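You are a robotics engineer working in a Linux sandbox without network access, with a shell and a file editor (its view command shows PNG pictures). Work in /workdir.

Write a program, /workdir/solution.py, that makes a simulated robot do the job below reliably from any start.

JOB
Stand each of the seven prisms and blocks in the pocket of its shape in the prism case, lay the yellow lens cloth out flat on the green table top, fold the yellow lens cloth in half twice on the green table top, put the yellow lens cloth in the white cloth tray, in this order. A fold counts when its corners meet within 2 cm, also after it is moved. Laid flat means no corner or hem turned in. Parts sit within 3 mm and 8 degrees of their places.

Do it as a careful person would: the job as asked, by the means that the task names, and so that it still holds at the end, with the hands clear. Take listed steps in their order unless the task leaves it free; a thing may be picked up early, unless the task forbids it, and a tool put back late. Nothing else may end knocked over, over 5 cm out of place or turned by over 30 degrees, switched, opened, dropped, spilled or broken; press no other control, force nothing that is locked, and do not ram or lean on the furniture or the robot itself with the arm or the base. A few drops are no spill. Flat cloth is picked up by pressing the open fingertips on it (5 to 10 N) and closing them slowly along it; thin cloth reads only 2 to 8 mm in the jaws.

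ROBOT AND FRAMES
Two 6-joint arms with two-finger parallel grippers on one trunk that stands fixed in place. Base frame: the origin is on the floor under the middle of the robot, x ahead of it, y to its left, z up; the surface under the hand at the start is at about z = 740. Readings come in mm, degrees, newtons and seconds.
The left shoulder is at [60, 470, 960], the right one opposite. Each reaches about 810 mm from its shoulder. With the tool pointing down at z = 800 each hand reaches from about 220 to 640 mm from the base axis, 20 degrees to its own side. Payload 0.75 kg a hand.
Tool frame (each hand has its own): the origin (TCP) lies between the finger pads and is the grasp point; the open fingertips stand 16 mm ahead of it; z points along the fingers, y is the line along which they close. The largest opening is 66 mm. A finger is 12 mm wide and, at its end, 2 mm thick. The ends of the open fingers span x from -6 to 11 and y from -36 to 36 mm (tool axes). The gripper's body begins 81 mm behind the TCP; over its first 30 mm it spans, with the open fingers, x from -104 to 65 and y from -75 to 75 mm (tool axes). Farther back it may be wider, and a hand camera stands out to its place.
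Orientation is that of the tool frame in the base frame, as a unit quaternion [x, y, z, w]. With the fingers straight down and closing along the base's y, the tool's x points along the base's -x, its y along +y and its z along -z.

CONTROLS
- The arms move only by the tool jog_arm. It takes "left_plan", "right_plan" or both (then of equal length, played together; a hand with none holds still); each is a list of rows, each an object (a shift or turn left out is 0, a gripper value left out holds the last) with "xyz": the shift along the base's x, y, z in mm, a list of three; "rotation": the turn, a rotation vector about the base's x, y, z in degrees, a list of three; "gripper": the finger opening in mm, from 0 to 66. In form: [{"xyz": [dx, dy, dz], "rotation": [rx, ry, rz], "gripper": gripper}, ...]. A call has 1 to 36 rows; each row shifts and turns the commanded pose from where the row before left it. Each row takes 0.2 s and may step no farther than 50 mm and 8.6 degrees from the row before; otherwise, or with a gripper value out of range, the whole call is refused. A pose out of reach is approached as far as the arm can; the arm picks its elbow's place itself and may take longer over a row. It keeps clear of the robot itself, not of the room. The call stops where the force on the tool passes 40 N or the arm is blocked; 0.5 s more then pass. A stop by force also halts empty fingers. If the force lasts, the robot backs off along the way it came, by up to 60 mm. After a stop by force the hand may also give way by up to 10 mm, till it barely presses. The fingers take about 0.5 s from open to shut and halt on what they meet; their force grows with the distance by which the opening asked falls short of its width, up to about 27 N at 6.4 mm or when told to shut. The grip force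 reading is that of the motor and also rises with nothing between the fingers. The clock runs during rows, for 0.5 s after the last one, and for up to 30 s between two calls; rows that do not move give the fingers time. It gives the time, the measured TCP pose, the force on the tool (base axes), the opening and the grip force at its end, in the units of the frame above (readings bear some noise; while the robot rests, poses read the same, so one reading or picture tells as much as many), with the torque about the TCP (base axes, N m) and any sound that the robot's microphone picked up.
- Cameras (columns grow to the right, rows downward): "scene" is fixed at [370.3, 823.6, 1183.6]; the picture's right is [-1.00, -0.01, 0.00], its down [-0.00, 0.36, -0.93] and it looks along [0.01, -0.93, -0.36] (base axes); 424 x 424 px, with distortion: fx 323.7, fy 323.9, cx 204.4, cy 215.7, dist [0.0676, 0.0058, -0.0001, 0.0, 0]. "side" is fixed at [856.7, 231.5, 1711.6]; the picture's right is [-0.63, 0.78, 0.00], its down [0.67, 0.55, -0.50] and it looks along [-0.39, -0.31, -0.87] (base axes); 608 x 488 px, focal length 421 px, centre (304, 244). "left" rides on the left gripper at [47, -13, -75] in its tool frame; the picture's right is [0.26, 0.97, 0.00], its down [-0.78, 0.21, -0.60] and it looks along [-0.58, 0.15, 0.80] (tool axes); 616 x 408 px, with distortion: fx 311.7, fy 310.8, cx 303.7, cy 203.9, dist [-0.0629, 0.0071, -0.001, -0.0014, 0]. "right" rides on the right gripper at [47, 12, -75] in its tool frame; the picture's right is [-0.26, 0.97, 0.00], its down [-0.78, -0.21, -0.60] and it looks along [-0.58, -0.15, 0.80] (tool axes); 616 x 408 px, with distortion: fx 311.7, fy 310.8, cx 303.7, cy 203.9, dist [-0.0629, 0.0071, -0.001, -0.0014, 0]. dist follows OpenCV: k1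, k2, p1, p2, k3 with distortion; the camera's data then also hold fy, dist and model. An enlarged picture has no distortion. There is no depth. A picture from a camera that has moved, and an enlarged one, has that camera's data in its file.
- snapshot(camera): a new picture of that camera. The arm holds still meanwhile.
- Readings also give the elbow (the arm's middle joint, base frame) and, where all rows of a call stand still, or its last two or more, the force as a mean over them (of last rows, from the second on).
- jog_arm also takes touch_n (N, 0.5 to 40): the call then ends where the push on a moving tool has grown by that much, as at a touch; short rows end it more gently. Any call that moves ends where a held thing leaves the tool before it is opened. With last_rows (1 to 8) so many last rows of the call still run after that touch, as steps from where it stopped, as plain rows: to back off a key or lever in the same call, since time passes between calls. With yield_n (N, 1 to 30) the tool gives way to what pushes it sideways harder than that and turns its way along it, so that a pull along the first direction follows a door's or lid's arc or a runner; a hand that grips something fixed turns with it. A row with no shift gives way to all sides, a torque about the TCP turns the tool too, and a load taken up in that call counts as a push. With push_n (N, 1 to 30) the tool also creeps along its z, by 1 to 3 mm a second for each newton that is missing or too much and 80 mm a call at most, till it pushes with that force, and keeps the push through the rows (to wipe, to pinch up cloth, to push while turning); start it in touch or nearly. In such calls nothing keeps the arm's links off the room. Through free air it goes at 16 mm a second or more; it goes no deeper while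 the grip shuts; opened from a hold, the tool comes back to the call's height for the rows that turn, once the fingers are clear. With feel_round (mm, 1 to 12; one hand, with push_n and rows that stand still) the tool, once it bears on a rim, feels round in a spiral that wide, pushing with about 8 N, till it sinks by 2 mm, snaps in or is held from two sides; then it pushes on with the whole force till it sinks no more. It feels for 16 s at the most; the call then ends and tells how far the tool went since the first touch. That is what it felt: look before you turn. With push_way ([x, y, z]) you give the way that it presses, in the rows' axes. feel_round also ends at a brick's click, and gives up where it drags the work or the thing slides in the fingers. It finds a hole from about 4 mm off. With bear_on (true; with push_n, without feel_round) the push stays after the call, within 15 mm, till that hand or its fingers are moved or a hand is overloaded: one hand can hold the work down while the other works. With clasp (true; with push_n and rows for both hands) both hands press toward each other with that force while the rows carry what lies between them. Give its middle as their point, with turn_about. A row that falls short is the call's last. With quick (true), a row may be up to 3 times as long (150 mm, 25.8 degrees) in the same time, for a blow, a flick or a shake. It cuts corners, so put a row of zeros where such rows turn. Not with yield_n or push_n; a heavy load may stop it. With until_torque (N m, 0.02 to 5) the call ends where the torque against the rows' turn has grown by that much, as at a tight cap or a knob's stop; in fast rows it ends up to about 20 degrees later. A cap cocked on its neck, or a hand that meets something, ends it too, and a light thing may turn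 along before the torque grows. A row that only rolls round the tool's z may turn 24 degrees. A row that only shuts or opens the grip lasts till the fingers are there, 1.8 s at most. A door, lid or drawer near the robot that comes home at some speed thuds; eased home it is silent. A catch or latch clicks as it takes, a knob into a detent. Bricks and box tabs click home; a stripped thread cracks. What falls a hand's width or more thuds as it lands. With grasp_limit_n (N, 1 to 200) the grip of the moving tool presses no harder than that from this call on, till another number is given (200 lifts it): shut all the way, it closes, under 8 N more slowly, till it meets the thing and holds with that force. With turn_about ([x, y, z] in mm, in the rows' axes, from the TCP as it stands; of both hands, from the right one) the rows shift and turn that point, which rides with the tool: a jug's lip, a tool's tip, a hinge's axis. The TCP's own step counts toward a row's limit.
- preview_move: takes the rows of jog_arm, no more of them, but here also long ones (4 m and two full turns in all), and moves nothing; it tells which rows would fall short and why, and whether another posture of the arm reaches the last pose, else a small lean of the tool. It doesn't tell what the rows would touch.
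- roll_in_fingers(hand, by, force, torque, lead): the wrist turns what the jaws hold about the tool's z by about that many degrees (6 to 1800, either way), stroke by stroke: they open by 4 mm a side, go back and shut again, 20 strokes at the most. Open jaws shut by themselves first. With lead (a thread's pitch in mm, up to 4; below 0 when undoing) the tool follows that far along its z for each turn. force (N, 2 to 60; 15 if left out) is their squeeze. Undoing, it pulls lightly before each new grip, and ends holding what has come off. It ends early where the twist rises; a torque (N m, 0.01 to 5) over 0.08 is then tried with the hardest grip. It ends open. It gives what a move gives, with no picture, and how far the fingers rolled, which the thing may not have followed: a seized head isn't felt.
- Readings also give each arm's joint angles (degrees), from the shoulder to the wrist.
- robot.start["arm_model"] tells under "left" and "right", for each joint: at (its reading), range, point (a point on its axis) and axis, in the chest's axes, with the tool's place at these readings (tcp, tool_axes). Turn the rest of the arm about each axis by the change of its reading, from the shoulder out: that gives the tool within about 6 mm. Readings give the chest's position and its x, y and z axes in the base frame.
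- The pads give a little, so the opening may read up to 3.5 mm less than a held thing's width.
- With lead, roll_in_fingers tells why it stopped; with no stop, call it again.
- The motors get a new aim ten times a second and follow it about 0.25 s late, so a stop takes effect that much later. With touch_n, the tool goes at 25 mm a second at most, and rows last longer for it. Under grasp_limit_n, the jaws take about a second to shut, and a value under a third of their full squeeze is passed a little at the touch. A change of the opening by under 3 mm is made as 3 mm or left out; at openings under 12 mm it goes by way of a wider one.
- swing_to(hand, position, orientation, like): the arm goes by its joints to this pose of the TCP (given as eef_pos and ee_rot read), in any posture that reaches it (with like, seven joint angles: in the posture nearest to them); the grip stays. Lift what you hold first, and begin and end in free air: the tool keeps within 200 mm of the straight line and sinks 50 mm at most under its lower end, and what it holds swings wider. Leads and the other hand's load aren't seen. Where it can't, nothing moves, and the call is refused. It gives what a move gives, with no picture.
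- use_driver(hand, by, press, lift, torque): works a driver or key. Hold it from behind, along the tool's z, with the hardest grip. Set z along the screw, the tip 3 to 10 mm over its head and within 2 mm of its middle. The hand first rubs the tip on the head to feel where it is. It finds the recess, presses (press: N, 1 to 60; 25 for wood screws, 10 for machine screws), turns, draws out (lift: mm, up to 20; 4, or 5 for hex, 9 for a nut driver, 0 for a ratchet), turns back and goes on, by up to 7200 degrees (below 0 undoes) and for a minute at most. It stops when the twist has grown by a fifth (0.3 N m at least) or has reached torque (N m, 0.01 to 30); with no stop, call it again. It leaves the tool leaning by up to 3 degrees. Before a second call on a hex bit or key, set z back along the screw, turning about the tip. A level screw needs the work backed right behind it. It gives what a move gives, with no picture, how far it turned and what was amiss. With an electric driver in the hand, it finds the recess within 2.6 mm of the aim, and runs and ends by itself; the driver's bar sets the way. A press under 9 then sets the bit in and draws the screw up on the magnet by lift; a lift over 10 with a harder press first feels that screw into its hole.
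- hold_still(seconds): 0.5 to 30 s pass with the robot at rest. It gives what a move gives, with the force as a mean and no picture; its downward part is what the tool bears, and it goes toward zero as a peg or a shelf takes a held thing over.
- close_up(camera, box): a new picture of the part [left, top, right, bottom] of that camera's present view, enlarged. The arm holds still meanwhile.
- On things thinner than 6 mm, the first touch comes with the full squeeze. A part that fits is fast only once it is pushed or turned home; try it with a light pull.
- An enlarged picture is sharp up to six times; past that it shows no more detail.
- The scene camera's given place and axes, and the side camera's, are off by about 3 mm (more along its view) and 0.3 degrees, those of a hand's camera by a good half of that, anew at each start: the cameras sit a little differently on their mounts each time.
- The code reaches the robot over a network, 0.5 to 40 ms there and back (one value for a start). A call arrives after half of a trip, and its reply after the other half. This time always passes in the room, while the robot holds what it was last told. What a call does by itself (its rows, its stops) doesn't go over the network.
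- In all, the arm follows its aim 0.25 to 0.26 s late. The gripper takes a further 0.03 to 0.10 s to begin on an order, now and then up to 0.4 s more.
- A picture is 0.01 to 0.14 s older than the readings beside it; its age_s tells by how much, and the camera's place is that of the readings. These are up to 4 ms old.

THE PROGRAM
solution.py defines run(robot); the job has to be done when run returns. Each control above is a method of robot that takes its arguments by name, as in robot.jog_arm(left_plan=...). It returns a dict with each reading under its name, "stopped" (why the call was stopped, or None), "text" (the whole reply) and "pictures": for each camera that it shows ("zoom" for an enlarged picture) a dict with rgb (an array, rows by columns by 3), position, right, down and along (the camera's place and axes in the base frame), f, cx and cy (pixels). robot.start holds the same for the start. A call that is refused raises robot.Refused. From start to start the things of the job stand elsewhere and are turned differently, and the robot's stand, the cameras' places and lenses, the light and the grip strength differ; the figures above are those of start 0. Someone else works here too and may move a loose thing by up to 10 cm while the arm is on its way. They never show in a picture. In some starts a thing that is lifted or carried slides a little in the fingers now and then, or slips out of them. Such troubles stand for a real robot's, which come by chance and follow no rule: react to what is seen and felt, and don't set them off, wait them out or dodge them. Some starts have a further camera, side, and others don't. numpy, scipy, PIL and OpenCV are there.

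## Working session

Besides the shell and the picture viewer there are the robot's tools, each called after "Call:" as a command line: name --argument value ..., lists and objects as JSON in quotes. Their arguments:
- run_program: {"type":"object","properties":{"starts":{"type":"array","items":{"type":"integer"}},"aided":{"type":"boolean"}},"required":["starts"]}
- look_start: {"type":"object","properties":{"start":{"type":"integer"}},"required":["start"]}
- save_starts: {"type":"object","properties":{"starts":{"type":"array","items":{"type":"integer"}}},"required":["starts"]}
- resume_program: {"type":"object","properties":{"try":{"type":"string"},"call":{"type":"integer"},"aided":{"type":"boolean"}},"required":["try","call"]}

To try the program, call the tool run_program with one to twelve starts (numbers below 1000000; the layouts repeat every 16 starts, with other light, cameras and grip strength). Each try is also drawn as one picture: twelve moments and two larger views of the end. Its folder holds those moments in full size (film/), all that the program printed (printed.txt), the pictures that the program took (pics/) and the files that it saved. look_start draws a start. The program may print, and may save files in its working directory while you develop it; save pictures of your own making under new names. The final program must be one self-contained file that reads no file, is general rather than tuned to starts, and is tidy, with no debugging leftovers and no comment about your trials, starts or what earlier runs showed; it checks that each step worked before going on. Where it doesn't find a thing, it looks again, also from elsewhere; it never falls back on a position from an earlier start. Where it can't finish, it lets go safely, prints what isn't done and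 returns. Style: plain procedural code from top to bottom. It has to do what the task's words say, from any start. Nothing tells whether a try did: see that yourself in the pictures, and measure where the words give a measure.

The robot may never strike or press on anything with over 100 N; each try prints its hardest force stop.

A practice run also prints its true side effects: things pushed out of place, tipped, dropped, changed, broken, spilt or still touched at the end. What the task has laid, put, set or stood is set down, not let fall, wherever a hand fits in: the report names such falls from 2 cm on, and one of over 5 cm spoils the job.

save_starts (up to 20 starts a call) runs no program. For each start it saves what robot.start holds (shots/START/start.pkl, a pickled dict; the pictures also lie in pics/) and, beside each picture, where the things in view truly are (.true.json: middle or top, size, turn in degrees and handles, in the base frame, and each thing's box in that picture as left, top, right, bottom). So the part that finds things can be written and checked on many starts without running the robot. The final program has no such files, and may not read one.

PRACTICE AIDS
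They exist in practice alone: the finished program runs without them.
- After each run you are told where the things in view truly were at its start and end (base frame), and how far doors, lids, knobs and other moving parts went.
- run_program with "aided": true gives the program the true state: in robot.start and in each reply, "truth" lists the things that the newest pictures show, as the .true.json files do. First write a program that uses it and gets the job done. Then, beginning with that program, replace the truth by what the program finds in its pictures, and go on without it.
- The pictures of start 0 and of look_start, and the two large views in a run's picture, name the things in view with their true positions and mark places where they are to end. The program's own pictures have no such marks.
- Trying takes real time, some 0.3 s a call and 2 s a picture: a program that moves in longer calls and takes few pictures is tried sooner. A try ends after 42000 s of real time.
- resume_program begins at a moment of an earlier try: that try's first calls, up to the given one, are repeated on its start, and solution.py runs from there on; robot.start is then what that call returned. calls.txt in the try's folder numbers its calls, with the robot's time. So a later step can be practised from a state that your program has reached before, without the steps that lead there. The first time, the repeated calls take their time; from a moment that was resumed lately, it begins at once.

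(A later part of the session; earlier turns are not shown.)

```bash
cd /workdir; sed -n 95,115p src/80_fold.py; echo ------; cat src/85_spread.py src/90_start.py; echo -----; cat dev/lr.py
```

```text
            return q
    return None


def pinch_stances(hand, corner, kinds, penalty=lambda yaw: 0.0):
    """Stances for pinching a corner in these ways; `penalty` weighs the hand's heading."""
    found = []
    for kind in kinds:
        gape, depth, drop = CLOTH_PINCHES[kind][0]
        spread = (-20, -10, 0, 10, 20) if corner.get("square") else range(-45, 46, 15)
        options = [(pinch_point(corner, depth), yaw, lean, 0.1 * abs(off) + penalty(yaw))
                   for off, side, lean in itertools.product(spread, (-90, 90), (-30, -15, 0, 15, 30, 40, 47))
                   for yaw in [wrap(corner["inward"] + off + side)]]
        for way in stances(hand, options, gape)[:45]:
            way.update(kind=kind, corner=corner, hover=hover_joints(hand, way))
            way["cost"] += effort(hand, pinch_pose(way, -6.0, drop))[1] - effort(hand, way["pose"])[1]
            found += [way] * bool(way["hover"] is not None and way["cost"] < np.inf)
    return sorted(found, key=lambda way: way["cost"])


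def has_cloth(hand):
------


# ---------------------------------------------------------------- spreading and folding the cloth

def lies_flat(outline):
    sides, stray = shape_of(outline, four_corners(outline, 0.0))
    return sides.min() > 0.915 * CLOTH_SIDE and area_of(outline) > 0.95 * CLOTH_SIDE ** 2 and stray < 13.0


def spot_on(outline, k, doubt):
    """A point of an outline, described like a corner."""
    ahead, behind = outline[(k + 12) % len(outline)] - outline[k], outline[k - 12] - outline[k]
    angle = (heading(behind) - heading(ahead)) % 360.0
    return {"at": outline[k], "inward": heading(ahead) + angle / 2, "angle": angle, "doubt": doubt}


def likely_corners(outline, last):
    """An outline's corners, with less doubt on those that the last lay makes likely to be the cloth's own."""
    corners, is_open = corners_along(outline), area_of(outline) > 0.72 * CLOTH_SIDE ** 2
    known = [(spot, doubt) for spot, doubt in last["held"] if doubt < 12.0 or is_open]
    if last["out"] is not None:
        known.append((outline[(outline @ last["out"][:2]).argmax()], 0.0))
    for spot, doubt in known:
        near = [corner for corner in corners if np.linalg.norm(corner["at"] - spot[:2]) < 32.0]
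        if not near:
            near = [spot_on(outline, np.linalg.norm(outline - spot[:2], axis=1).argmin(), 40.0)]
            corners += near
        corner = min(near, key=lambda corner: corner["doubt"])
        corner["doubt"] = corner["doubt"] + 20.0 if is_open and doubt else 1.0 + 0.2 * min(corner["doubt"], 40.0)
    for corner in corners:
        corner["doubt"] += 25.0 * sum(np.linalg.norm(corner["at"] - spot) < 40.0 for spot in last["missed"])
    return corners


def pairs_along(outline, corners, spent):
    """Pairs of spots on an outline that may be neighbouring corners of the cloth, with their doubt; the best first."""
    pairs = []
    for first in sorted(corners, key=lambda corner: corner["doubt"])[:4]:
        within = np.linalg.norm(outline - first["at"], axis=1) < 0.85 * CLOTH_SIDE
        for second in corners + [spot_on(outline, k, 50.0) for k in np.flatnonzero(within != np.roll(within, 1))]:
            span = np.linalg.norm(first["at"] - second["at"])
            doubt = first["doubt"] + min(second["doubt"], 50.0) + 0.15 * max(0.0, 275.0 - span) + 1.5 * max(0.0, span - 298.0)
            if spent and all(min(np.linalg.norm(c["at"] - spot[:2]) for spot in spent) < 55.0 for c in (first, second)):
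                doubt += 70.0
            if span > 150.0 and first["doubt"] < min(second["doubt"], 35.0):
                pairs.append((doubt, first, second))
    return sorted(pairs, key=lambda pair: pair[0])


def trailing(outline, left, right):
    """1 if the cloth lies beyond the line between two spots, as the robot sees it; -1 if it lies before it."""
    return 1.0 if (outline.mean(axis=0) - right["at"]) @ bearing(heading(left["at"] - right["at"]) - 90.0)[:2] > 0 else -1.0


def turned_stances(pair, end, across, kinds, squareness=0.0):
    """Stances for both hands on a pair of spots that suit them also when the pair has been turned to lie round `end`."""
    line = pair[0]["at"] - pair[1]["at"]
    options = {}
    for hand, corner, side in zip(HANDS, pair, (0.5, -0.5)):
        outward = heading(end + side * np.linalg.norm(line) * bearing(across) - world[hand]["shoulder"]) - across + heading(line)
        options[hand] = pinch_stances(hand, corner, kinds, lambda yaw: 0.25 * max(0.0, abs(wrap(yaw - outward)) - 45.0)
                                      + squareness * abs(wrap(yaw - heading(line), 180.0)))
    return next(joint_stances(options), None)


def spreading_hold(outline, last, place):
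    """The stances from which the cloth is likeliest to open: of both hands, or else of one; None if there are none."""
    corners, spent = likely_corners(outline, last), [spot for spot, _ in last["held"]]
    if len(spent) == 1 and last["out"] is not None:
        spent.append(outline[(outline @ last["out"][:2]).argmax()])
    best, across = (110.0, None), heading(place[1][:, 1])
    for doubt, *pair in pairs_along(outline, corners, spent)[:6]:
        for left, right in (pair, pair[::-1]):
            swivel = abs(wrap(heading(left["at"] - right["at"]) - across))
            if swivel < 125.0 and doubt < best[0]:
                end = place[0] - trailing(outline, left, right) * CLOTH_SIDE / 2 * place[1][:, 0]
                chosen = turned_stances((left, right), end, across, ["nip"])
                if chosen:
                    cost = doubt + 0.05 * swivel + 0.2 * sum(way["cost"] for way in chosen.values())
                    best = min(best, (cost, chosen), key=lambda option: option[0])
    if best[1] is None:
        for corner, hand in itertools.product(corners, HANDS):
            for way in pinch_stances(hand, corner, ["nip"])[:1]:
                best = min(best, (corner["doubt"] + 0.3 * way["cost"] - 1e3, {hand: way}), key=lambda option: option[0])
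    return best[1]


def spread_cloth():
    """Lay the cloth out flat, by hanging it from spots ever nearer to two of its corners. Gives its outline, or None."""
    place, last = world["place"], {"held": [], "out": None, "missed": []}
    for _ in range(14):
        outline = see_cloth()
        if outline is None or lies_flat(outline):
            return outline
        world["last"] = last
        checkpoint("w%d" % _)
        chosen = spreading_hold(outline, last, place)
        log("CHOSE", chosen and {h: (w["corner"]["at"].round().tolist(), round(w["corner"]["doubt"])) for h, w in chosen.items()})
        if chosen is None:
            return None
        for hand in HANDS:
            if hand not in chosen:
                swing(hand, rest(hand))
        if not pinch(chosen):
            last["missed"] += [way["corner"]["at"] for way in chosen.values()]
            continue
        if len(chosen) == 1:
            out = trail_across(*chosen, place)
        else:
            out = place[1][:, 0] * trailing(outline, *(way["corner"] for way in chosen.values()))
            if lay_down(place[0] - (CLOTH_SIDE / 2 - 15.0) * out, out, heading(place[1][:, 1]), 280.0, 340.0) is None:
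                out = None
        held = [(tip(hand), way["corner"]["doubt"]) for hand, way in chosen.items()]
        last = {"held": [] if out is None else held, "out": out, "missed": []}
        put_down(place)
        world["cloth"] = place[0]
    return None


def turn_strip(corners, place):
    """Lift the cloth by the ends of its fold, and lay it lengthwise on a place. Tells whether that went well."""
    pair, hang = (corners[0], corners[3]), CLOTH_SIDE / 2
    for side in (-1.0, 1.0):
        out, across = side * place[1][:, 1], heading(side * place[1][:, 0])
        end = place[0] - (hang / 2 - 18.0) * out
        chosen = turned_stances(pair, end, across, ["scrape"], 0.6)
        if chosen:
            return pinch(chosen) and lay_down(end, out, across, hang, 300.0) is not None
    return False


def carry_to_tray(corner):
    """Lift the folded cloth by its closed corner and lay it in the tray. Tells whether the hand got through with it."""
    ways = pinch_stances("right", corner, ["squeeze"])
    swing("left", rest("left"))
    if not ways or not pinch({"right": ways[0]}):
        return False
    diagonal = heading(world["tray"][1][:, 0]) + 45.0
    diagonal = corner["inward"] + wrap(diagonal - corner["inward"], 90.0)
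    way = draping(world["tray"][0] - 92.0 * bearing(diagonal), bearing(diagonal), 195.0, 208.0)
    return trail("right", way, ways[0]["yaw"] + np.array([0.0, diagonal - corner["inward"]]))


# ---------------------------------------------------------------- the job

def wake_up(robot):
    start = robot.start
    world.update(robot=robot, sightings=[], stay=0, case=None, loose={}, seated={}, missed=[],
                 lenses={camera: as_view(picture) for camera, picture in start["pictures"].items()})
    for hand in HANDS:
        shoulder = np.array(start["arm_model"][hand]["point"][1]) + [0.0, 0.0, start["chest position"][2]]
        world[hand] = {"shoulder": shoulder, "calibration": np.zeros(len(CALIBRATION_SPREAD)), "slack": np.zeros(6)}
        world[hand]["q"] = read_joints(hand, start)
        world[hand]["mount"] = compose(inverse(tool(hand)), world["lenses"][hand]["pose"])
    take_readings(start)
-----
def tilted(point, R):
    """The pose that puts the lower part of the fingertips on a point."""
    return point + UP * 6.0 * abs(R[2, 0]) - R @ TIP, R

def holding_stances(hand, point, R, last):
    ways, points = [], things()
    points = points[np.abs(points - point).max(axis=1) < 190.0]
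    outward = heading(point - world[hand]["shoulder"])
    care = np.interp(point[2] - TABLE_Z, (20.0, 200.0), (0.35, 0.12))
    for twist, lean, roll in itertools.product((0, -12, 12, -25, 25, -40, 40), (-30, -15, 0, 10, 20, 30, 45, 60), (0, -20, 20)):
        pose = tilted(point, to_matrix(-lean * bearing(outward + 90.0) + roll * bearing(outward)) @ turn(2, twist) @ R)
        cost = 0.5 * abs(twist) + care * np.hypot(lean, roll)
        q, awkward = effort(hand, pose)
        if q is not None and apply(pose, BODY_CORNERS)[:, 2].min() > TABLE_Z + 12.0 and pose[1][2, 2] < np.interp(point[2] - TABLE_Z, (10, 120), (-0.66, -0.1)):
            room = clearance(pose, 0.0, points)
            if room > 4.0:
                cost += 0.6 * awkward + 3.0 * max(0.0, 14.0 - room) + 0.08 * np.abs(q - last)[3:].sum()
                ways.append({"cost": cost, "gape": 0.0, "pose": pose, "q": q, "dev": (twist, lean, roll)})
    return sorted(ways, key=lambda way: way["cost"])

def convey(ways, spins, speed=25.0):
    poses, last, devs = {hand: [] for hand in ways}, {hand: {"q": world[hand]["q"]} for hand in ways}, []
    for k, spin in enumerate(spins):
        last = next(joint_stances({hand: holding_stances(hand, way[k], turn(2, spin) @ world[hand]["hold"], last[hand]["q"]) for hand, way in ways.items()}), None)
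        if last is None:
            log('NO WAY', k, {h: w[k].round() for h, w in ways.items()}); return False
        devs.append([w['dev'] for w in last.values()])
        for hand, way in last.items():
            poses[hand].append(way["pose"])
    log('devs', str(devs).replace(' ', ''))
    return all(has_cloth(hand) for hand in ways) and move(poses, speed) and all(has_cloth(hand) for hand in ways)

def note_holds(hands):
    for hand in hands:
        world[hand]["hold"], world[hand]["pin"] = tool(hand)[1], lifted(tip(hand), TABLE_Z)

def placed(middle, spin, slack=0.0):
    """tips for the pins' middle at a point, turned by spin"""
    hands = [h for h in HANDS if has_cloth(h)]; pins = np.array([world[h]["pin"] for h in hands]); arms = pins - pins.mean(0)
    return {h: middle + turn(2, spin) @ (a - slack / 2 * unit(a)) for h, a in zip(hands, arms)}

def convey_bar(steps, speed=25.0, slack=0.0):
    tips = [placed(m, s, slack) for m, s in steps]
    return convey({h: [t[h] for t in tips] for h in tips[0]}, [s for _, s in steps], speed)

def corner_near(view, corner, radius=60.0):
    cloth, _, seen = chart([view])
    outline = outline_of(cloth) if cloth.any() else np.zeros((0, 2))
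    outline = outline[(np.linalg.norm(outline - corner["at"], axis=1) < radius) & (map_at(depth_in(seen), outline) > 3.0)]
    if len(outline) < 8:
        return None
    return outline[(outline @ bearing(corner["inward"])[:2]).argmin()]

def outer_way(hand, spin):
    way, axis = world[hand]["stance"], tool(hand)[1][:, 1]
    return -unit(lifted(axis, 0.0)) * np.sign(axis @ bearing(closing_way(way["corner"], way["yaw"]) + spin))

def open_outward(outer, gape, **options):
    """Open the fingers so that the inner ones stay where they are."""
    plans, rows = {}, 6
    for hand, way in outer.items():
        step = way * (gape - opening(hand)) / rows / 2
        plans[hand + "_plan"] = [{}] * 3 * bool(options) + [{"gripper": float(g), "xyz": step.tolist()} for g in np.linspace(opening(hand), gape, rows + 1)[1:]] + [{}]
    take_readings(world["robot"].jog_arm(**plans, **options))

def lift_off(hands, height, grip=None):
    move({h: [shifted(tool(h), 0.3 * height * UP), shifted(tool(h), height * UP)] for h in hands}, 10.)

def smooth(spots, outer, gape=52., roll=3.):
    def poses(z):
        out = {}
        for h in spots:
            R = tool(h)[1]; level = to_matrix(-np.degrees(np.arcsin(R[2, 1])) * unit(np.cross(R[:, 1], UP))) @ R
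            out[h] = tilted(spots[h] + z * UP, to_matrix(roll * np.cross(outer[h], UP)) @ level)
        return out
    move({h: [p] for h, p in poses(24.).items()}, 10.); set_grips({h: 4. for h in spots}, 3)
    move({h: [p] for h, p in poses(8.).items()}, 8.); settle(poses(6.), 1.5, 2); move({h: [p] for h, p in poses(-1.).items()}, 4.)
    open_outward(outer, gape, push_n=4., push_way=[0, 0, -1]); shots('smoothed')
    lift_off(spots, 30.)

def rel_tips(tag):
    T = TC(); log('  tips', tag, {h[0]: (tip(h).round().astype(int).tolist(), opening(h), [(k, (T[k] - tip(h)).round().astype(int).tolist()) for k in range(4) if np.linalg.norm(T[k] - tip(h)) < 70]) for h in HANDS})

def shots(tag, cams=HANDS):
    world['tag'] = 'film:' + tag; v = {c: look(c, FILM[0] if c == 'scene' else None) for c in cams}; world['tag'] = None; rel_tips(tag); return v

def lay_reverse(q, side, insets, plies, end, out, exact=None, length=CLOTH_SIDE):
    """Holds the side `side` of q (left hand nearer its first corner if side is 1 ...)."""
    ends = [lifted(q[side], TABLE_Z), lifted(q[(side + 1) % 4], TABLE_Z)]; width = np.linalg.norm(ends[1] - ends[0])
    spots = [on_side(q, side, insets[0] / width), on_side(q, side, 1 - insets[1] / width)]; inward = spots[0]["inward"]
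    order = HANDS if ends[0][1] > ends[1][1] else HANDS[::-1]
    spin = wrap(heading(out) - inward); chosen = grab(dict(zip(order, spots)), {h: plies for h in HANDS})
    if chosen is None: return False
    shots('pinched', ('scene',))
    edge = sum(ends) / 2; first = (world["left"]["pin"] + world["right"]["pin"]) / 2; inset = (first - edge) @ bearing(inward); hang = length - inset
    log('inset', inset, 'spin', spin, {h: (w['yaw'], w['lean']) for h, w in chosen.items()})
    way = [end + hang * (u * out + z * UP) + 7 * UP for u, z in ((-.25, 1.16), (-.17, 1.04), (.07, .9), (.33, .68), (.55, .45))]
    top = lifted(end + 0.1 * hang * out, way[0][2])
    rise = [(lifted(first + t * (top - first), TABLE_Z + z * (top[2] - TABLE_Z)), t * spin) for t, z in ((0., .12), (.05, .4), (.2, .7), (.5, .92), (1., 1.))]
    if not convey_bar(rise + [(p, spin) for p in way]): return False
    goals = [end + turn(2, spin) @ (e - edge) for e in ends]
    for stage, path in enumerate((((.34, 95), (.18, 55)), ((.07, 26), (0., 10)))):
        views = shots('look%d' % stage, HANDS + ('scene',))
        for k in (0, 1):
            found = [corner_near(views[h], dict(at=goals[k][:2], inward=inward + spin + (-45., 45.)[k]), (60., 25.)[stage]) for h in HANDS]
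            log('goal', k, _short(goals[k]), _short(found)); found = [f for f in found if f is not None]
            if found: goals[k] = lifted(np.mean(found, axis=0), TABLE_Z)
        log(TC().round().astype(int).tolist())
        spin = wrap(heading(goals[1] - goals[0]) - heading(ends[1] - ends[0])); out = bearing(inward + spin)
        last = np.mean([goals[k] + turn(2, spin) @ (first - ends[k]) for k in ((0, 1) if exact is None else (exact,))], axis=0) - 3. * out
        if not convey_bar([(last + u * hang * out + z * UP, spin) for u, z in path], 18.): return False
    tips = placed(last, spin)
    settle({h: tilted(tips[h] + 6 * UP, tool(h)[1]) for h in HANDS}, 1.5, 2); shots('down', ('scene',))
    open_outward({h: outer_way(h, spin) for h in HANDS}, 36.); lift_off(HANDS, 28.); shots('lifted', ('scene',)); folded('released', heading(out))
    return True
def corner_of(q, k):
    return {"at": q[k], "inward": heading(unit(q[k - 1] - q[k]) + unit(q[(k + 1) % 4] - q[k])), "angle": 90.}
def grab(corners, kinds):
    for h in HANDS:
        if h not in corners: swing(h, rest(h))
    options = {h: pinch_stances(h, corners[h], [kinds[h]], lambda yaw: 0.5 * abs(wrap(yaw + 90 - corners[h]["inward"], 180))) for h in corners}
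    chosen = next(joint_stances(options), None)
    if chosen is None or not pinch(chosen): return None
    note_holds(corners); log('pins', {h: (turn(2, -w["corner"]["inward"]) @ (world[h]["pin"] - lifted(w["corner"]["at"], TABLE_Z))).round().tolist() for h, w in chosen.items()})
    return chosen

def carry_one(hand, spot, end, out, hang=125.):
    chosen = grab({hand: spot}, {hand: 4})
    if chosen is None: return False
    shots('pinched', (hand,)); folded('pinched', spot['inward'])
    spin = wrap(heading(out) - spot['inward']); first = world[hand]['pin']; way = draping(end, out, hang); top = lifted(end + 0.7 * hang * out, way[0][2] + 15.)
    up = [(lifted(first + t * (top - first), TABLE_Z + z * (top[2] - TABLE_Z)), t * spin) for t, z in ((0., .2), (.05, .55), (.2, .9), (.5, 1.), (1., 1.))]
    if not convey_bar(up): return False
    shots('hanging', ('scene',)); folded('hanging', heading(out))
    if not convey_bar([(p, spin) for p in way], 18.): return False
    shots('down', (hand,)); folded('down', heading(out))
    open_outward({hand: outer_way(hand, spin)}, 36.); lift_off([hand], 35.); shots('released', (hand,)); folded('released', heading(out))
    return True
def hang_and_lay(hands, end, out, spin, hang, films=True):
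    first = np.mean([world[h]['pin'] for h in hands], axis=0); way = draping(end, out, hang); top = lifted(end + 0.7 * hang * out, way[0][2] + 10.)
    up = [(lifted(first + t * (top - first), TABLE_Z + z * (top[2] - TABLE_Z)), t * spin) for t, z in ((0., .2), (0., .5), (0., .85), (.4, 1.), (1., 1.))]
    steps = up + [(p, spin) for p in way]; cuts = (0, 2, 5, 8, 9, len(steps)) if films else (0, len(steps))
    for a, b in zip(cuts, cuts[1:]):
        if not convey_bar(steps[a:b], 18.): return False
        shots('step%d' % b, ('scene',)); folded('step', heading(out))
    return True
```

```bash
cd /workdir; cat dev/cl.py dev/mid.py dev/hooks.py dev/trace.py dev/mk.sh dev/l2.sh dev/lg.sh dev/fl.py dev/blobs.py; echo ----; cat dev/e45.py; echo ----; cat dev/e49.py; echo; echo ---; cat dev/e40.py
```

```text
trace('calibrate_arm','pinch','lay_down','stretch','push_tray','trail','fold_over',args=0)
def TC(): return np.array(TRUTH['yellow lens cloth']['own_corners'])
def own():
    t=TRUTH.get('yellow lens cloth'); return t and (np.array(t['own_corners']).astype(int).tolist(),t['lies_open'],t['top_z'])
_pw=plan_way
def plan_way(*a):
    r=_pw(*a)
    if r is None: log('NO PLAN',_short(list(a[0].values())[0]))
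    return r
_sc=see_cloth
def see_cloth():
    world['tag']='watch'; o=_sc(); world['tag']=None
    if o is not None:
        sides,stray=shape_of(o,four_corners(o,0.)); log('SEE area',area_of(o)/9e4,sides.round(),stray,own())
    return o
_insp=inspect
def inspect(ch):
    world['tag']='hover'; r=_insp(ch); world['tag']=None
    log(' inspect',{h[0]:(w['corner']['at'].round().tolist(),r and r[h]['at'].round().tolist(),round(w['yaw']),w['lean'],round(w['cost'])) for h,w in ch.items()}); return r
_rel=release
def release(hands,gape=24.):
    hs=[h for h in hands if has_cloth(h)]
    if hs and 'yellow lens cloth' in TRUTH:
        world['tag']='held'; [look(h) for h in hs]; world['tag']=None; T=TC()
        log(' HELD',{h[0]:(tip(h).round().tolist(),opening(h),[(k,(T[k]-tip(h)).round().tolist()) for k in range(4) if np.linalg.norm(T[k]-tip(h))<60]) for h in hs})
    return _rel(hands,gape)
def prepare(robot):
    wake_up(robot); locate_case(); swing('right',rest('right'),grip=66.)
    calibrate_arm('left',['left']); swing('left',rest('left')); calibrate_arm('right',['left','right'])
    for n in OUTLINES:
        if n in TRUTH: world['loose'][n]=(np.array(TRUTH[n]['centre']),np.eye(3))
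    world['tag']='survey'; views=watch(np.array([420,-350,0]))+watch(np.array([420,30,0])); world['tag']=None
    world['tray']=world['tray at first']=find_tray(views); log('tray',_short(world['tray']),TRUTH['white cloth tray']['centre'],TRUTH['white cloth tray']['yaw'])
    cloth,green,seen=chart(views); world['free']=ndimage.binary_closing(green|cloth|~seen,np.ones((3,3)))
    world['place']=choose_place(295,295); need=in_the_way(rectangle(world['place'],295,295)); log('place',_short(world['place']),need)
    world['cloth']=MAP[cloth].mean(axis=0)
    if need>0:
        swing('left',rest('left')); push_tray(need+5); world['tray']=find_tray(watch(world['tray'][0]-need*world['tray'][1][:,1])); log('tray',_short(world['tray']))
    checkpoint('cal')

_pc=press_and_close
def press_and_close(ch):
    T=TC(); _pc(ch)
    for h,w in ch.items():
        d=np.linalg.norm(T[:,:2]-w['corner']['at'],axis=1); k=d.argmin(); seen=world.setdefault('pinched',[])
        log('PINCH',h[0],w['kind'],int(w['depth']),'off %d lean %d ang %d'%(wrap(w['yaw']+90-w['corner']['inward'],180),w['lean'],w['corner']['angle']),'k%d d%d z%d'%(k,d[k],T[k,2]-741),'used' if k in seen else 'new','open',opening(h))
        if d[k]<20 and has_cloth(h): seen.append(k)
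def spread4():
    T=TC(); D=np.linalg.norm(T[:,None]-T[None],axis=2); return 'D01 %.0f D32 %.0f D03 %.0f D12 %.0f D02 %.0f D13 %.0f'%(D[0,1],D[3,2],D[0,3],D[1,2],D[0,2],D[1,3])
def rel(i,j,out):
    T=TC(); d=T[i]-T[j]; return '%d/%d: %+.0f %+.0f %+.0f'%(i,j,d@bearing(out),d@bearing(out+90),d[2])
def folded(tag,out):
    T=TC(); D=np.linalg.norm(T[:,None]-T[None],axis=2); o=np.argsort(T[:,2])
    log('RES',tag,'max %.0f'%D.max(),'plan %.0f'%np.linalg.norm(T[:,None,:2]-T[None,:,:2],axis=2).max(),[rel(i,j,out) for i in range(4) for j in range(i) if D[i,j]<80])
def probe(tag,cams=('scene',)):
    world['tag']=tag
    for c in cams: look(c)
    world['tag']=None
    log('  probe',tag,TC().astype(int).tolist(),{h[0]:(tip(h).round().astype(int).tolist(),opening(h)) for h in HANDS})
def take(spots,kinds):
    options={h:pinch_stances(h,spots[h],[kinds[h]]) for h in spots}
    chosen=next(joint_stances(options),None)
    if chosen is None: log('no stances',{h:len(o) for h,o in options.items()}); return False
    for h in HANDS:
        if h not in spots: swing(h,rest(h))
    return pinch(chosen)
def sides(q): return np.linalg.norm(np.roll(q,-1,axis=0)-q,axis=1).round()
def finish(tag,out,middle):
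    put_down(world['place']); world['cloth']=middle; o=see_cloth(); q=quadrangle(o,out); log('QUAD',sides(q)); folded(tag,out); checkpoint(tag); return q
def fold1(q,slack=1.):
    place=world['place']; ex=place[1][:,0]; out=heading(ex)
    r=take(dict(left=on_side(q,0),right=on_side(q,2)),dict(left='pleat',right='pleat')); probe('pinched',HANDS)
    r=r and lay_down(place[0]-55*ex,ex,out+90,145.,0.,slack)
    return finish('fold1',out,place[0])
def fold2(q,slack=1.,kind='scrape'):
    place=world['place']; ey=place[1][:,1]; out=heading(place[1][:,0])
    r=take(dict(left=on_side(q,1),right=on_side(q,3)),dict(left=kind,right=kind)); probe('pinched',HANDS)
    mid=lifted(q.mean(0),TABLE_Z)
    r=r and lay_down(mid+70*ey,-ey,out+180,145.,0.,slack)
    return finish('fold2',out,mid)
def pairs_by_end(along):
    T=TC(); o=np.argsort(T[:,:2]@along[:2]); return [tuple(o[2:]),tuple(o[:2])]
def true_drag(hands,along,out,top,short=0.):
    """hands[0] at the +along end. top: ids of the top layer's corners"""
    T=TC(); q=quadrangle(world['outline'],0.); gauge=lifted(q.mean(0),0)*0; st={}
    for h,pr,sg in zip(hands,pairs_by_end(along),(1,-1)):
        t=[k for k in pr if k in top][0]; b=[k for k in pr if k not in top][0]
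        d=lifted(T[b]-T[t],0)-short*out; st[h]=(lifted(T[t]-sg*35*along-(25 if d@out>0 else 80)*out,TABLE_Z),d)
    log('strokes',_short(st)); drag(st)
_sc2=see_cloth
def see_cloth():
    world['outline']=_sc2(); return world['outline']
def spine_carry(hands,side,end,out,tag):
    q=quadrangle(world['outline'],0.)
    if len(hands)==1: spots={hands[0]:on_side(q,side)}
    else: spots={h:on_side(q,side,s) for h,s in zip(hands,(.13,.87))}
    if not take(spots,{h:'spine' for h in hands}): return finish(tag,0.,world['cloth'])
    probe('pinched',hands); folded('pinched',0.)
    if len(hands)==2:
        (m,a,l)=bar(); r=lay_down(end,out,a+wrap(heading(out)-spots[hands[0]]['inward']),120.,0.,1.)
    else:
        h=hands[0]; y=world[h]['stance']['yaw']; r=trail(h,draping(end,out,120.),[y,y+wrap(heading(out)-spots[h]['inward'])])
    return finish(tag,0.,end+60*out)
FILM=[None]
def film(tag,cam='scene'):
    world['tag']='film:'+tag; look(cam,FILM[0]); world['tag']=None
    log('  film',tag,TC().astype(int).tolist(),{h[0]:(tip(h).round().astype(int).tolist(),opening(h)) for h in HANDS})
def lay_filmed(end,out,across,hang,slack=1.,marks=()):
    (middle,angle,length),way=bar(),draping(end,out,hang)
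    for h in HANDS: world[h]['to bar']=world[h]['stance']['yaw']-angle
    top=lifted(end+0.7*hang*out,way[0][2])
    steps=[(lifted(middle+t*(top-middle),TABLE_Z+z*(top[2]-TABLE_Z)),angle+t*wrap(across-angle),length-slack) for t,z in ((0.,.15),(.05,.4),(.2,.7),(.45,.9),(.7,1.),(1.,1.))]+[(p,across,length-slack) for p in way]
    cuts=[0]+list(marks)+[len(steps)]
    for a,b in zip(cuts,cuts[1:]):
        if not lead_bar(steps[a:b]): return False
        if marks: film('step%d'%b); log({h:(round(world[h]['stance']['yaw']-world[h]['to bar']-steps[b-1][1]),world[h]['stance']['lean']) for h in HANDS})
    return True
def top_ids(across,out):
    m,a,l=bar(); s=(TC()-m)@bearing(a-90); return list(np.flatnonzero(s*(bearing(across-90)@out)<0))


# ================= DEV HOOKS (not in the final program)
import pickle as _pk, time as _tm, traceback as _tb
VERBOSE=False; _out=[]; VIEWS=[]; MOVES=[]; TRUTH={}
def log(*a):
    if not _out: _out.append(open('out.txt','w'))
    np.set_printoptions(precision=2,suppress=True,linewidth=200)
    _out[0].write('[%d %.0fs] '%(_Rob.n,world.get('readings',{}).get('clock',0))+' '.join(('%.2f'%x if isinstance(x,float) else str(x)) for x in a)+'\n'); _out[0].flush()
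class _Rob:
    n=0
    def __init__(s,r): s.r=r; s.start=r.start; s.Refused=r.Refused; s.note(r.start)
    def note(s,o):
        for t in o.get('truth') or []: TRUTH[t['name']]=t
    def __getattr__(s,name):
        def f(**k):
            o=getattr(s.r,name)(**k); _Rob.n+=1; s.note(o)
            if o.get('stopped'): log('STOPPED',name,o['stopped'][:150])
            if k.get('push_n') and VERBOSE: log('TEXT',o['text'][:900].replace('\n',' | '))
            for key in o:
                if 'short' in key: log('SHORT',key,str(o[key])[:150])
            return o
        return f
_look=look
def look(camera,around=None):
    v=_look(camera,around); v['n']=_Rob.n
    VIEWS.append(dict(v,rgb=cv2.imencode('.png',v['rgb'].astype(np.uint8))[1],tag=world.get('tag'),truth=dict(TRUTH)))
    return v
_follow=follow
def follow(paths,grips=None,**o):
    before={h:(world[h]['q'].copy(),world[h]['slack'].copy()) for h in paths}
    r=_follow(paths,grips,**o)
    for h in paths: MOVES.append((h,before[h],np.array(paths[h]),world[h]['q'].copy(),r,o))
    return r
def dump():
    _pk.dump(dict(views=VIEWS,moves=MOVES,world={k:v for k,v in world.items() if k not in('robot','readings')},truth=TRUTH,ckpt=CKPT),open('log.pkl','wb'))
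def dev_run(robot,fn):
    try: fn(_Rob(robot))
    except Exception: log(_tb.format_exc()); print("EXC",_tb.format_exc()[-200:])
    finally: log('cpu',_tm.process_time()); dump()
CKPT={}
def checkpoint(name):
    w={k:v for k,v in world.items() if k not in('robot','surveyed','lenses')}
    w['readings']={k:v for k,v in w['readings'].items() if k not in('pictures','truth')}
    w['lenses']={c:dict(v,rgb=v['rgb'].shape) for c,v in world['lenses'].items()}
    CKPT[name]=(_Rob.n,_pk.dumps(w)); log('CHECKPOINT',name,_Rob.n)
def restore(robot,blob):
    import base64,zlib
    n,b=_pk.loads(zlib.decompress(base64.b64decode(blob))); world.update(_pk.loads(b)); _Rob.n=n; world['robot']=robot
    for v in world['lenses'].values(): v['rgb']=np.zeros(v['rgb'],np.float32)
def _short(x):
    if isinstance(x,tuple) and len(x)==2 and isinstance(x[0],np.ndarray) and x[0].shape==(3,) and getattr(x[1],'shape',0)==(3,3):
        return '<%s tilt%.0f yaw%.0f>'%(np.round(x[0],1).tolist(),np.degrees(np.arccos(np.clip(x[1][2,2],-1,1))),heading(x[1][:,0]))
    if isinstance(x,(tuple,list)): return '('+', '.join(_short(y) for y in x[:6])+')'
    if isinstance(x,dict): return 'view' if 'rgb' in x else '{'+', '.join(k[:6]+':'+_short(v) for k,v in x.items())+'}'
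    if isinstance(x,np.ndarray): return str(np.round(x,1).tolist()) if x.size<13 else 'arr'+str(x.shape)
    if isinstance(x,(float,np.floating)): return '%.2f'%x
    return str(x)[:40]
_depth=[0]
def trace(*names,args=3):
    for n in names:
        def mk(n,f):
            def g(*a,**k):
                _depth[0]+=1
                try: r=f(*a,**k)
                finally: _depth[0]-=1
                log('  '*_depth[0]+n,_short(a[:args]),'->',_short(r),'open %.1f %.1f'%(opening('left'),opening('right')))
                return r
            return g
        globals()[n]=mk(n,globals()[n])
#!/bin/bash
cd /workdir; cat src/*.py dev/hooks.py dev/trace.py "$@" > solution.py; python3 -m py_compile solution.py
cd /workdir; date; dev/lg.sh $1 | grep -vE "devs${2:+|$2}" | sed -E "s/'.': \(\[[-0-9, ]*\], 6[0-9.]*, \[\]\),? ?//; s/, 740\]/]/g" | cut -c1-200
#!/bin/bash
cd /workdir; for r in "$@"; do echo "== $r"; grep -vE "inspect|CHECK|stretch|SEE|pinch \(\)|cpu" runs/$r/out.txt | cut -c1-230 | sed -E 's/\.0+\b//g; s/np.float64//g; s/; the commanded pose.*//; s/\], \[/|/g'; done
# fl.py run cols width [crop y0 y1 fractions]: film frames
exec(open('/workdir/dev/off.py').read())
L=load(sys.argv[1]); ims=[]; a,b=(float(sys.argv[4]),float(sys.argv[5])) if len(sys.argv)>5 else (0,1)
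for v in L['views']:
    if str(v['tag']).startswith('film:') and (len(sys.argv)<7 or int(sys.argv[6])<=v['n']<=int(sys.argv[7])):
        d=dec(v); im=d['rgb']; im=np.ascontiguousarray((im*170/np.percentile(im,85)).clip(0,255).astype(np.uint8))
        for k,p in enumerate(v['truth']['yellow lens cloth']['own_corners']):
            u=project(d,np.array(p,float))
            if np.abs(u).max()<3000: cv2.circle(im,(int(u[0]),int(u[1])),2,(255,0,0),-1)
        im=np.ascontiguousarray(im[int(a*len(im)):int(b*len(im))]); cv2.putText(im,'%d %s'%(v['n'],v['tag'][5:]),(3,20),0,.7,(255,0,255),2); ims.append(im)
show(ims,int(sys.argv[2]),int(sys.argv[3]))
# blobs.py ckpt run... : several checkpoints, told apart by clock and pose
import sys,pickle,zlib,base64
B={}
for r in sys.argv[2:]:
    c=pickle.load(open(f'/workdir/runs/{r}/log.pkl','rb'))['ckpt'][sys.argv[1]]; w=pickle.loads(c[1])['readings']
    B[tuple(map(float,list(w['left_eef_pos'])+list(w['right_eef_pos'])))]=base64.b64encode(zlib.compress(pickle.dumps(c))).decode(); print(r,'call',c[0])
open('/workdir/dev/_blob.py','w').write('BLOBS=%r\n'%B+'''
def resume(robot):
    s=robot.start
    if 'left_eef_pos' not in s: s=robot.hold_still(seconds=0.5)
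    key=np.r_[s['left_eef_pos'],s['right_eef_pos']]
    restore(robot,BLOBS[min(BLOBS,key=lambda k:np.abs(np.array(k)-key).sum())])
''')
----
def main(robot):
    resume(robot); ex,ey=np.eye(3)[:2]; q=quadrangle(see_cloth(),0.); log(q.round().tolist(),world['place'][0],world['tray'][0],world['case'][0])
    FILM[0]=box_corners([420,0,800],[170,50,70])
    mid=world['place'][0]+[15,15,0]; out=bearing(150.)
    if not lay_reverse(q,3,(38.,38.),1,mid-72*out,out): return
    q=finish('fold1',-30.,mid)
    out=bearing(20.); end=mid+[-100,-90,0]
    if not lay_reverse(q,2,(22.,34.),2,end,out,1): return
    q=finish('fold2',20.,end+70*out)
    tray=world['tray']; out=bearing(200+wrap(heading(tray[1][:,0])-200,90.))
    carry_one('right',on_side(q,3),tray[0]-45*out,out); finish('tray',0.,tray[0])
def run(robot): dev_run(robot,main)
----
def main(robot):
    resume(robot); ex,ey=np.eye(3)[:2]; q=quadrangle(see_cloth(),0.); mid=q.mean(0); along=heading(q[0]+q[1]-q[2]-q[3]); log(q.round().tolist())
    FILM[0]=box_corners([400,-30,820],[120,50,85])
    for k in range(3):
        if not grab(dict(right=dict(at=mid,inward=along,angle=180.,square=True,inside=True)),dict(right='pleat')): return
        shots('pinched',('scene','right'))
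        if opening('right')>2.4: break
        release(['right'],44.)
    log('true centre',TC().mean(0))
    out=bearing(0.)
    if not hang_and_lay(['right'],np.array([330.,-50,740]),out,-90.,125.): return
    set_grips(dict(right=30.),4); lift_off(['right'],40.); q=finish('fold2',0.,np.array([400.,-50,740])); shots('end',('scene',))
def run(robot): dev_run(robot,main)

---
def chain_on(o):
    place=world['place']; out=heading(place[1][:,0])
    C=four_corners(o,out)
    r=fold_over(dict(left=C[0],right=C[3]),dict(left=C[1],right=C[2]),dict(left='nip',right='nip')); put_down(place)
    o=see_cloth(); folded('fold1',out); checkpoint('fold1')
    if not r: return
    p2=choose_place(295,150,285.); log('place2',_short(p2),in_the_way(rectangle(p2,295,150)))
    r=turn_strip(four_corners(o,out),p2); put_down(p2); world['cloth']=p2[0]; world['place2']=p2
    out=heading(p2[1][:,0]); o=see_cloth(); folded('turned',out); checkpoint('turned')
    if not r: return
    C=four_corners(o,out)
    r=fold_over(dict(left=C[1],right=C[2]),dict(left=C[0],right=C[3]),dict(left='scrape',right='scrape')); put_down(p2)
    o=see_cloth(); folded('fold2',out); checkpoint('fold2')
def main(robot):
    prepare(robot)
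    o=spread_cloth(); checkpoint('flat')
    if o is not None: chain_on(o)
def run(robot): dev_run(robot,main)
```

```bash
cd /workdir; cat src/30_see.py; sed -n 1,76p src/45_calibrate.py; cat dev/off.py; ls runs | tail -20; ls runs/050_start37 runs/050_start37/pics | head -40; nproc
```

```text
# ---------------------------------------------------------------- pictures

def as_view(picture):
    """A picture free of distortion, with its camera's pose and lens."""
    rgb, focal = np.asarray(picture["rgb"]), float(picture["f"])
    centre = np.array([picture["cx"], picture["cy"]]) - 0.5
    if picture.get("dist") is not None:
        lens = np.array([[focal, 0, centre[0]], [0, picture.get("fy", focal), centre[1]], [0, 0, 1.0]])
        plain = np.array([[focal, 0, centre[0]], [0, focal, centre[1]], [0, 0, 1.0]])
        maps = cv2.initUndistortRectifyMap(lens, np.asarray(picture["dist"], float), None, plain,
                                           rgb.shape[1::-1], cv2.CV_32FC1)
        rgb = cv2.remap(rgb, *maps, cv2.INTER_CUBIC, borderMode=cv2.BORDER_REPLICATE)
    u, _, vt = np.linalg.svd(np.array([picture["right"], picture["down"], picture["along"]], float).T)
    return {"rgb": rgb.astype(np.float32), "focal": focal, "centre": centre,
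            "pose": (np.array(picture["position"], float), u @ vt)}


def project(view, points):
    local = (np.asarray(points, float) - view["pose"][0]) @ view["pose"][1]
    return local[..., :2] / np.maximum(local[..., 2:], 1e-3) * view["focal"] + view["centre"]


def on_plane(view, pixels, z):
    """Where the rays through these pixels meet the height z."""
    flat = (np.asarray(pixels, float) - view["centre"]) / view["focal"]
    rays = np.concatenate([flat, np.ones_like(flat[..., :1])], axis=-1) @ view["pose"][1].T
    return view["pose"][0] + rays * (z - view["pose"][0][2]) / np.minimum(rays[..., 2:], -1e-3)


def inside(view, pixels, border=0.0):
    height, width = view["rgb"].shape[:2]
    return np.all((pixels >= border) & (pixels <= np.array([width, height]) - 1 - border), axis=-1)


def sample(image, pixels):
    """Values of an image at a two-dimensional array of pixels; zero outside."""
    pixels = np.clip(pixels, -1e4, 1e4).astype(np.float32)
    return cv2.remap(image.astype(np.float32, copy=False), pixels[..., 0], pixels[..., 1], cv2.INTER_LINEAR)


def bare_view(camera):
    """What a camera would see now, without taking the picture."""
    view = dict(world["lenses"][camera])
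    if camera in HANDS:
        view["pose"] = compose(tool(camera), camera_mount(camera))
    return view


def look(camera, around=None):
    """Take a picture, enlarged on the points `around` if any are given."""
    whole, box = bare_view(camera), None
    if around is not None:
        size, pixels = np.array(whole["rgb"].shape[1::-1]), project(whole, around)
        low, high = np.clip(pixels.min(axis=0), 0, size), np.clip(pixels.max(axis=0), 0, size)
        half = size * max(((high - low) / size).max(), 1 / 6) / 2
        middle = np.clip((low + high) / 2, half, size - half)
        if half[0] < 0.42 * size[0]:
            box = [int(round(v)) for v in np.r_[middle - half, middle + half]]
    if box is None:
        view = as_view(world["robot"].snapshot(camera=camera)["pictures"][camera])
    else:
        view = as_view(world["robot"].close_up(camera=camera, box=box)["pictures"]["zoom"])
    view["camera"] = camera
    if camera in HANDS:
        view.update(pose=whole["pose"], q=world[camera]["q"].copy(), opening=opening(camera))
    return view


def grid_on(low, high, step, z):
    """Points on a level plane: rows run along y, columns along x."""
    x, y = np.meshgrid(np.arange(low[0], high[0], step), np.arange(low[1], high[1], step))
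    return np.stack([x, y, np.full_like(x, z)], axis=-1)


def edge_normals(view, points, tangents):
    """Pixels of points on edges, and the edges' normals in the picture."""
    pixels = project(view, points)
    along = unit(project(view, points + 0.1 * tangents) - pixels)
    return pixels, np.c_[-along[:, 1], along[:, 0]]


def edge_slopes(view, points, normals, pivot):
    """How far points move along their normals, in pixels, for a shift (mm) and turn (degrees) about `pivot`."""
    position, R = view["pose"]
    local = (points - position) @ R
    depth = local[:, 2:]
    per_mm = np.c_[normals, -(normals * local[:, :2]).sum(axis=1, keepdims=True) / depth] @ R.T * view["focal"] / depth
    return np.c_[per_mm, np.radians(np.cross(points - pivot, per_mm))]


def strongest_step(strength, offsets):
    """For each row of edge strengths: the offset of its peak, to a fraction of a pixel, and the peak's height."""
    peak, height = strength.argmax(axis=1), strength.max(axis=1)
    close = np.abs(offsets - offsets[peak][:, None]) < 1.6
    weight = np.clip(strength - 0.6 * height[:, None], 0, None) * close + 1e-9
    return (weight * offsets).sum(axis=1) / weight.sum(axis=1), height * (peak > 0) * (peak < len(offsets) - 1)


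def robust_step(slopes, misses, scale, prior, step=0.0):
    """Least squares that shrugs off misses well beyond `scale`. Gives the step and its information."""
    step = step + np.zeros(slopes.shape[1])
    for width in (3.0, 2.0, 1.4, 1.0, 1.0):
        weight = 1.0 / (1.0 + ((misses - slopes @ step) / (width * scale)) ** 2) ** 2
        information = slopes.T @ (slopes * weight[:, None]) + prior
        step = np.linalg.solve(information, slopes.T @ (weight * misses))
    return step, information


def nudged(pose, step):
    return pose[0] + step[:3], to_matrix(step[3:]) @ pose[1]


def viewpoint(hand, target, distance, direction, pixel=(300, 150), roll=None):
    """Joints that put `target` at that pixel of the hand's camera, seen as nearly as possible from
    `distance` along `direction`. `roll` asks for a heading of the tool. None if there are none."""
    lens, mount, best = world["lenses"][hand], camera_mount(hand), (np.inf, None)
    ray = mount[1] @ unit(np.r_[(np.array(pixel) - lens["centre"]) / lens["focal"], 1.0])
    away = unit(lifted(target - world[hand]["shoulder"], 0.0))
    for give in (0.0, 0.15, 0.3, 0.5, 0.8, 1.2):
        sight = unit(unit(direction) + give * away)
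        base = Rotation.align_vectors([sight], [ray])[0].as_matrix()
        for spin in range(0, 360, 20):
            R = to_matrix(sight * spin) @ base
            pose = (target - sight * distance * (1 + 0.3 * give) - R @ mount[0], R)
            q = posture_for(hand, pose, margin=3.0)
            if q is None or lowest_point(pose) < TABLE_Z + 75.0 or pose[0][0] < 240.0:
                continue
            cost = 200.0 * give + 0.25 * np.abs(q - world[hand]["q"]).max() + 0.1 * abs(q[3])
            cost += 0.0 if roll is None else abs(wrap(heading(R[:, 1]) - 90.0 - roll))
            best = min(best, (cost, q), key=lambda option: option[0])
    return best[1]


def sight_line(outward, tilt):
    """A direction that looks down, tilted toward a heading."""
    return bearing(outward) * np.sin(np.radians(tilt)) - UP * np.cos(np.radians(tilt))


def level(pose):
    return lifted(pose[0], FOAM_Z), turn(2, heading(pose[1][:, 0]))


def hidden_mask(view, prisms=()):
    """What the fingers, the seated prisms and some other (name, pose) prisms cover in a picture."""
    hidden = finger_mask(view).astype(np.uint8)
    for name, pose in [(name, seat(name)) for name in world["seated"]] + list(prisms):
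        pixels = project(view, apply(pose, corners_of(name) * 1.04)).clip(-2e4, 2e4)
        cv2.fillConvexPoly(hidden, cv2.convexHull(pixels.astype(np.int32)), 1)
    return hidden


def sight_case(view, anew=False):
    """Fit the case in a picture, near where it was last seen or else anywhere. None if that fails."""
    fit = None if anew else track_case(view, world["case"], 10.0, hidden_mask(view))
    if fit is None or fit[2] < 300.0:
        rough = find_case(view)
        fit = rough and track_case(view, rough, 12.0, finger_mask(view))
    return fit if fit and fit[2] > 200.0 else None


def locate_case():
    """Find the case with the fixed cameras or, failing that, with the left hand's. Tells whether it was found."""
    for camera in [c for c in ("side", "scene") if c in world["lenses"]]:
        rough = find_case(look(camera))
        if rough:
            view = look(camera, apply(rough, box_corners([0, 0, 0], CASE_HALF + 15.0)))
            fit = track_case(view, rough, 12.0, finger_mask(view))
            world["case"] = level(fit[0] if fit else rough)
            return True
    for y in (300.0, 50.0, 550.0):
        q = viewpoint("left", np.array([560.0, y, TABLE_Z]), 420.0, sight_line(0.0, 20.0))
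        fit = q is not None and swing("left", q, grip=66.0) and sight_case(look("left"), anew=True)
        if fit:
            world["case"] = level(fit[0])
            return True
    return False


# Views of the case for calibration: distance, tilt, and heading and roll away from the arm's own heading.
CALIBRATION_VIEWS = [(300, 20, 0, 0), (260, 30, -70, -60), (330, 10, 0, -80), (260, 50, -20, -10),
                     (260, 30, 70, 60), (330, 10, 0, 80), (220, 20, 0, 0), (300, 45, 40, -40), (300, 45, -40, 50)]


def calibrate_arm(hand, hands):
    """Look at the case from many sides and fit the calibration of `hands`. Tells whether enough views agree."""
    for distance, tilt, side, roll in CALIBRATION_VIEWS:
        own = [s for s in world["sightings"] if s["hand"] == hand]
        away = world["case"][0] - world[hand]["shoulder"]
        distance += 0.8 * max(0.0, np.linalg.norm(away[:2]) - 600.0)
        q = viewpoint(hand, world["case"][0], distance, sight_line(heading(away) + side, tilt), (300, 170),
                      heading(away) + roll)
        if q is None or not swing(hand, q, grip=66.0):
            continue
        view = look(hand, apply(world["case"], box_corners([0, 0, 0], CASE_HALF + 5.0)) if len(own) > 1 else None)
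        fit = sight_case(view, anew=len(own) < 2)
        if fit:
            add_sighting(view, fit, len(own) > 1)
            calibrate(hands)
    return sum(s["hand"] == hand and s["misfit"] < 8.0 for s in world["sightings"]) >= 4


def add_sighting(view, fit, trusted=True):
    """Note a sighting, as that of a new stay if the case is clearly not where it was."""
    shift, twist = gap(level(fit[0]), world["case"])
    if trusted and (shift > 12.0 or twist > 3.0):
        world["stay"] += 1
    note_sighting(view, fit)
import glob,pickle,sys,time,json
exec(''.join(open(f).read() for f in sorted(glob.glob('/workdir/src/*.py'))))
np.set_printoptions(precision=2,suppress=True,linewidth=200)
class Fake:
    def __init__(s,n): s.start=pickle.load(open(f'/workdir/shots/{n%16}/start.pkl','rb'))
def truth0(n): return {t['name']:t for t in json.load(open(f'/workdir/shots/{n%16}/pics/000_side.true.json'))['things']}
def load(run):
    L=pickle.load(open(f'/workdir/runs/{run}/log.pkl','rb')); world.update(L['world'])
    return L
def dec(v): return dict(v,rgb=cv2.imdecode(v['rgb'],1).astype(np.float32))
def show(ims,cols,w=None,fn='/workdir/v/a.png'):
    ims=[np.clip(i,0,255).astype(np.uint8) for i in ims]; ims=[np.dstack([i]*3) if i.ndim==2 else i for i in ims]
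    w=w or 1800//cols; h=int(w*ims[0].shape[0]/ims[0].shape[1]); o=[]
    for im in ims:
        s=min(w/im.shape[1],h/im.shape[0]); im=cv2.resize(im,None,fx=s,fy=s,interpolation=cv2.INTER_AREA)[:h,:w]; b=np.zeros((h,w,3),np.uint8); b[:im.shape[0],:im.shape[1]]=im; o.append(b)
    while len(o)%cols: o.append(np.zeros((h,w,3),np.uint8))
    cv2.imwrite(fn,np.vstack([np.hstack(o[i:i+cols]) for i in range(0,len(o),cols)])[:,:,::-1])
def draw_prism(im,view,name,pose,col=(255,0,0)):
    fr=wire_frame(name,1.5); w=edges_in_sight(fr,apply(inverse(pose),view['pose'][0]))
    for p in project(view,apply(pose,fr[0][w>0])): cv2.circle(im,(int(p[0]*8),int(p[1]*8)),6,col,-1,cv2.LINE_AA,3)
    return im
def u8(v): return np.ascontiguousarray(np.clip(v['rgb'],0,255).astype(np.uint8))
042_start39
042_start40
042_start41
042_start42
042_start43
043_start37
044_start43
045_start37
046_start37
047_start37
048_start37
049_start37
050_start37
051_start37
052_start37
053_start37
054_start37
055_start37
056_start37
057_start37
runs/050_start37:
calls.txt
film
film.png
log.pkl
out.txt
pics
printed.txt
solution.py

runs/050_start37/pics:
109_right.json
109_right.png
111_left.json
111_left.png
112_right.json
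112_right.png
114_left.json
114_left.png
115_right.json
115_right.png
124_left.json
124_left.png
125_right.json
125_right.png
127_left.json
127_left.png
128_right.json
128_right.png
132_left.json
132_left.png
133_right.json
133_right.png
137_left.json
137_left.png
138_right.json
138_right.png
147_left.json
147_left.png
148_right.json
2
```

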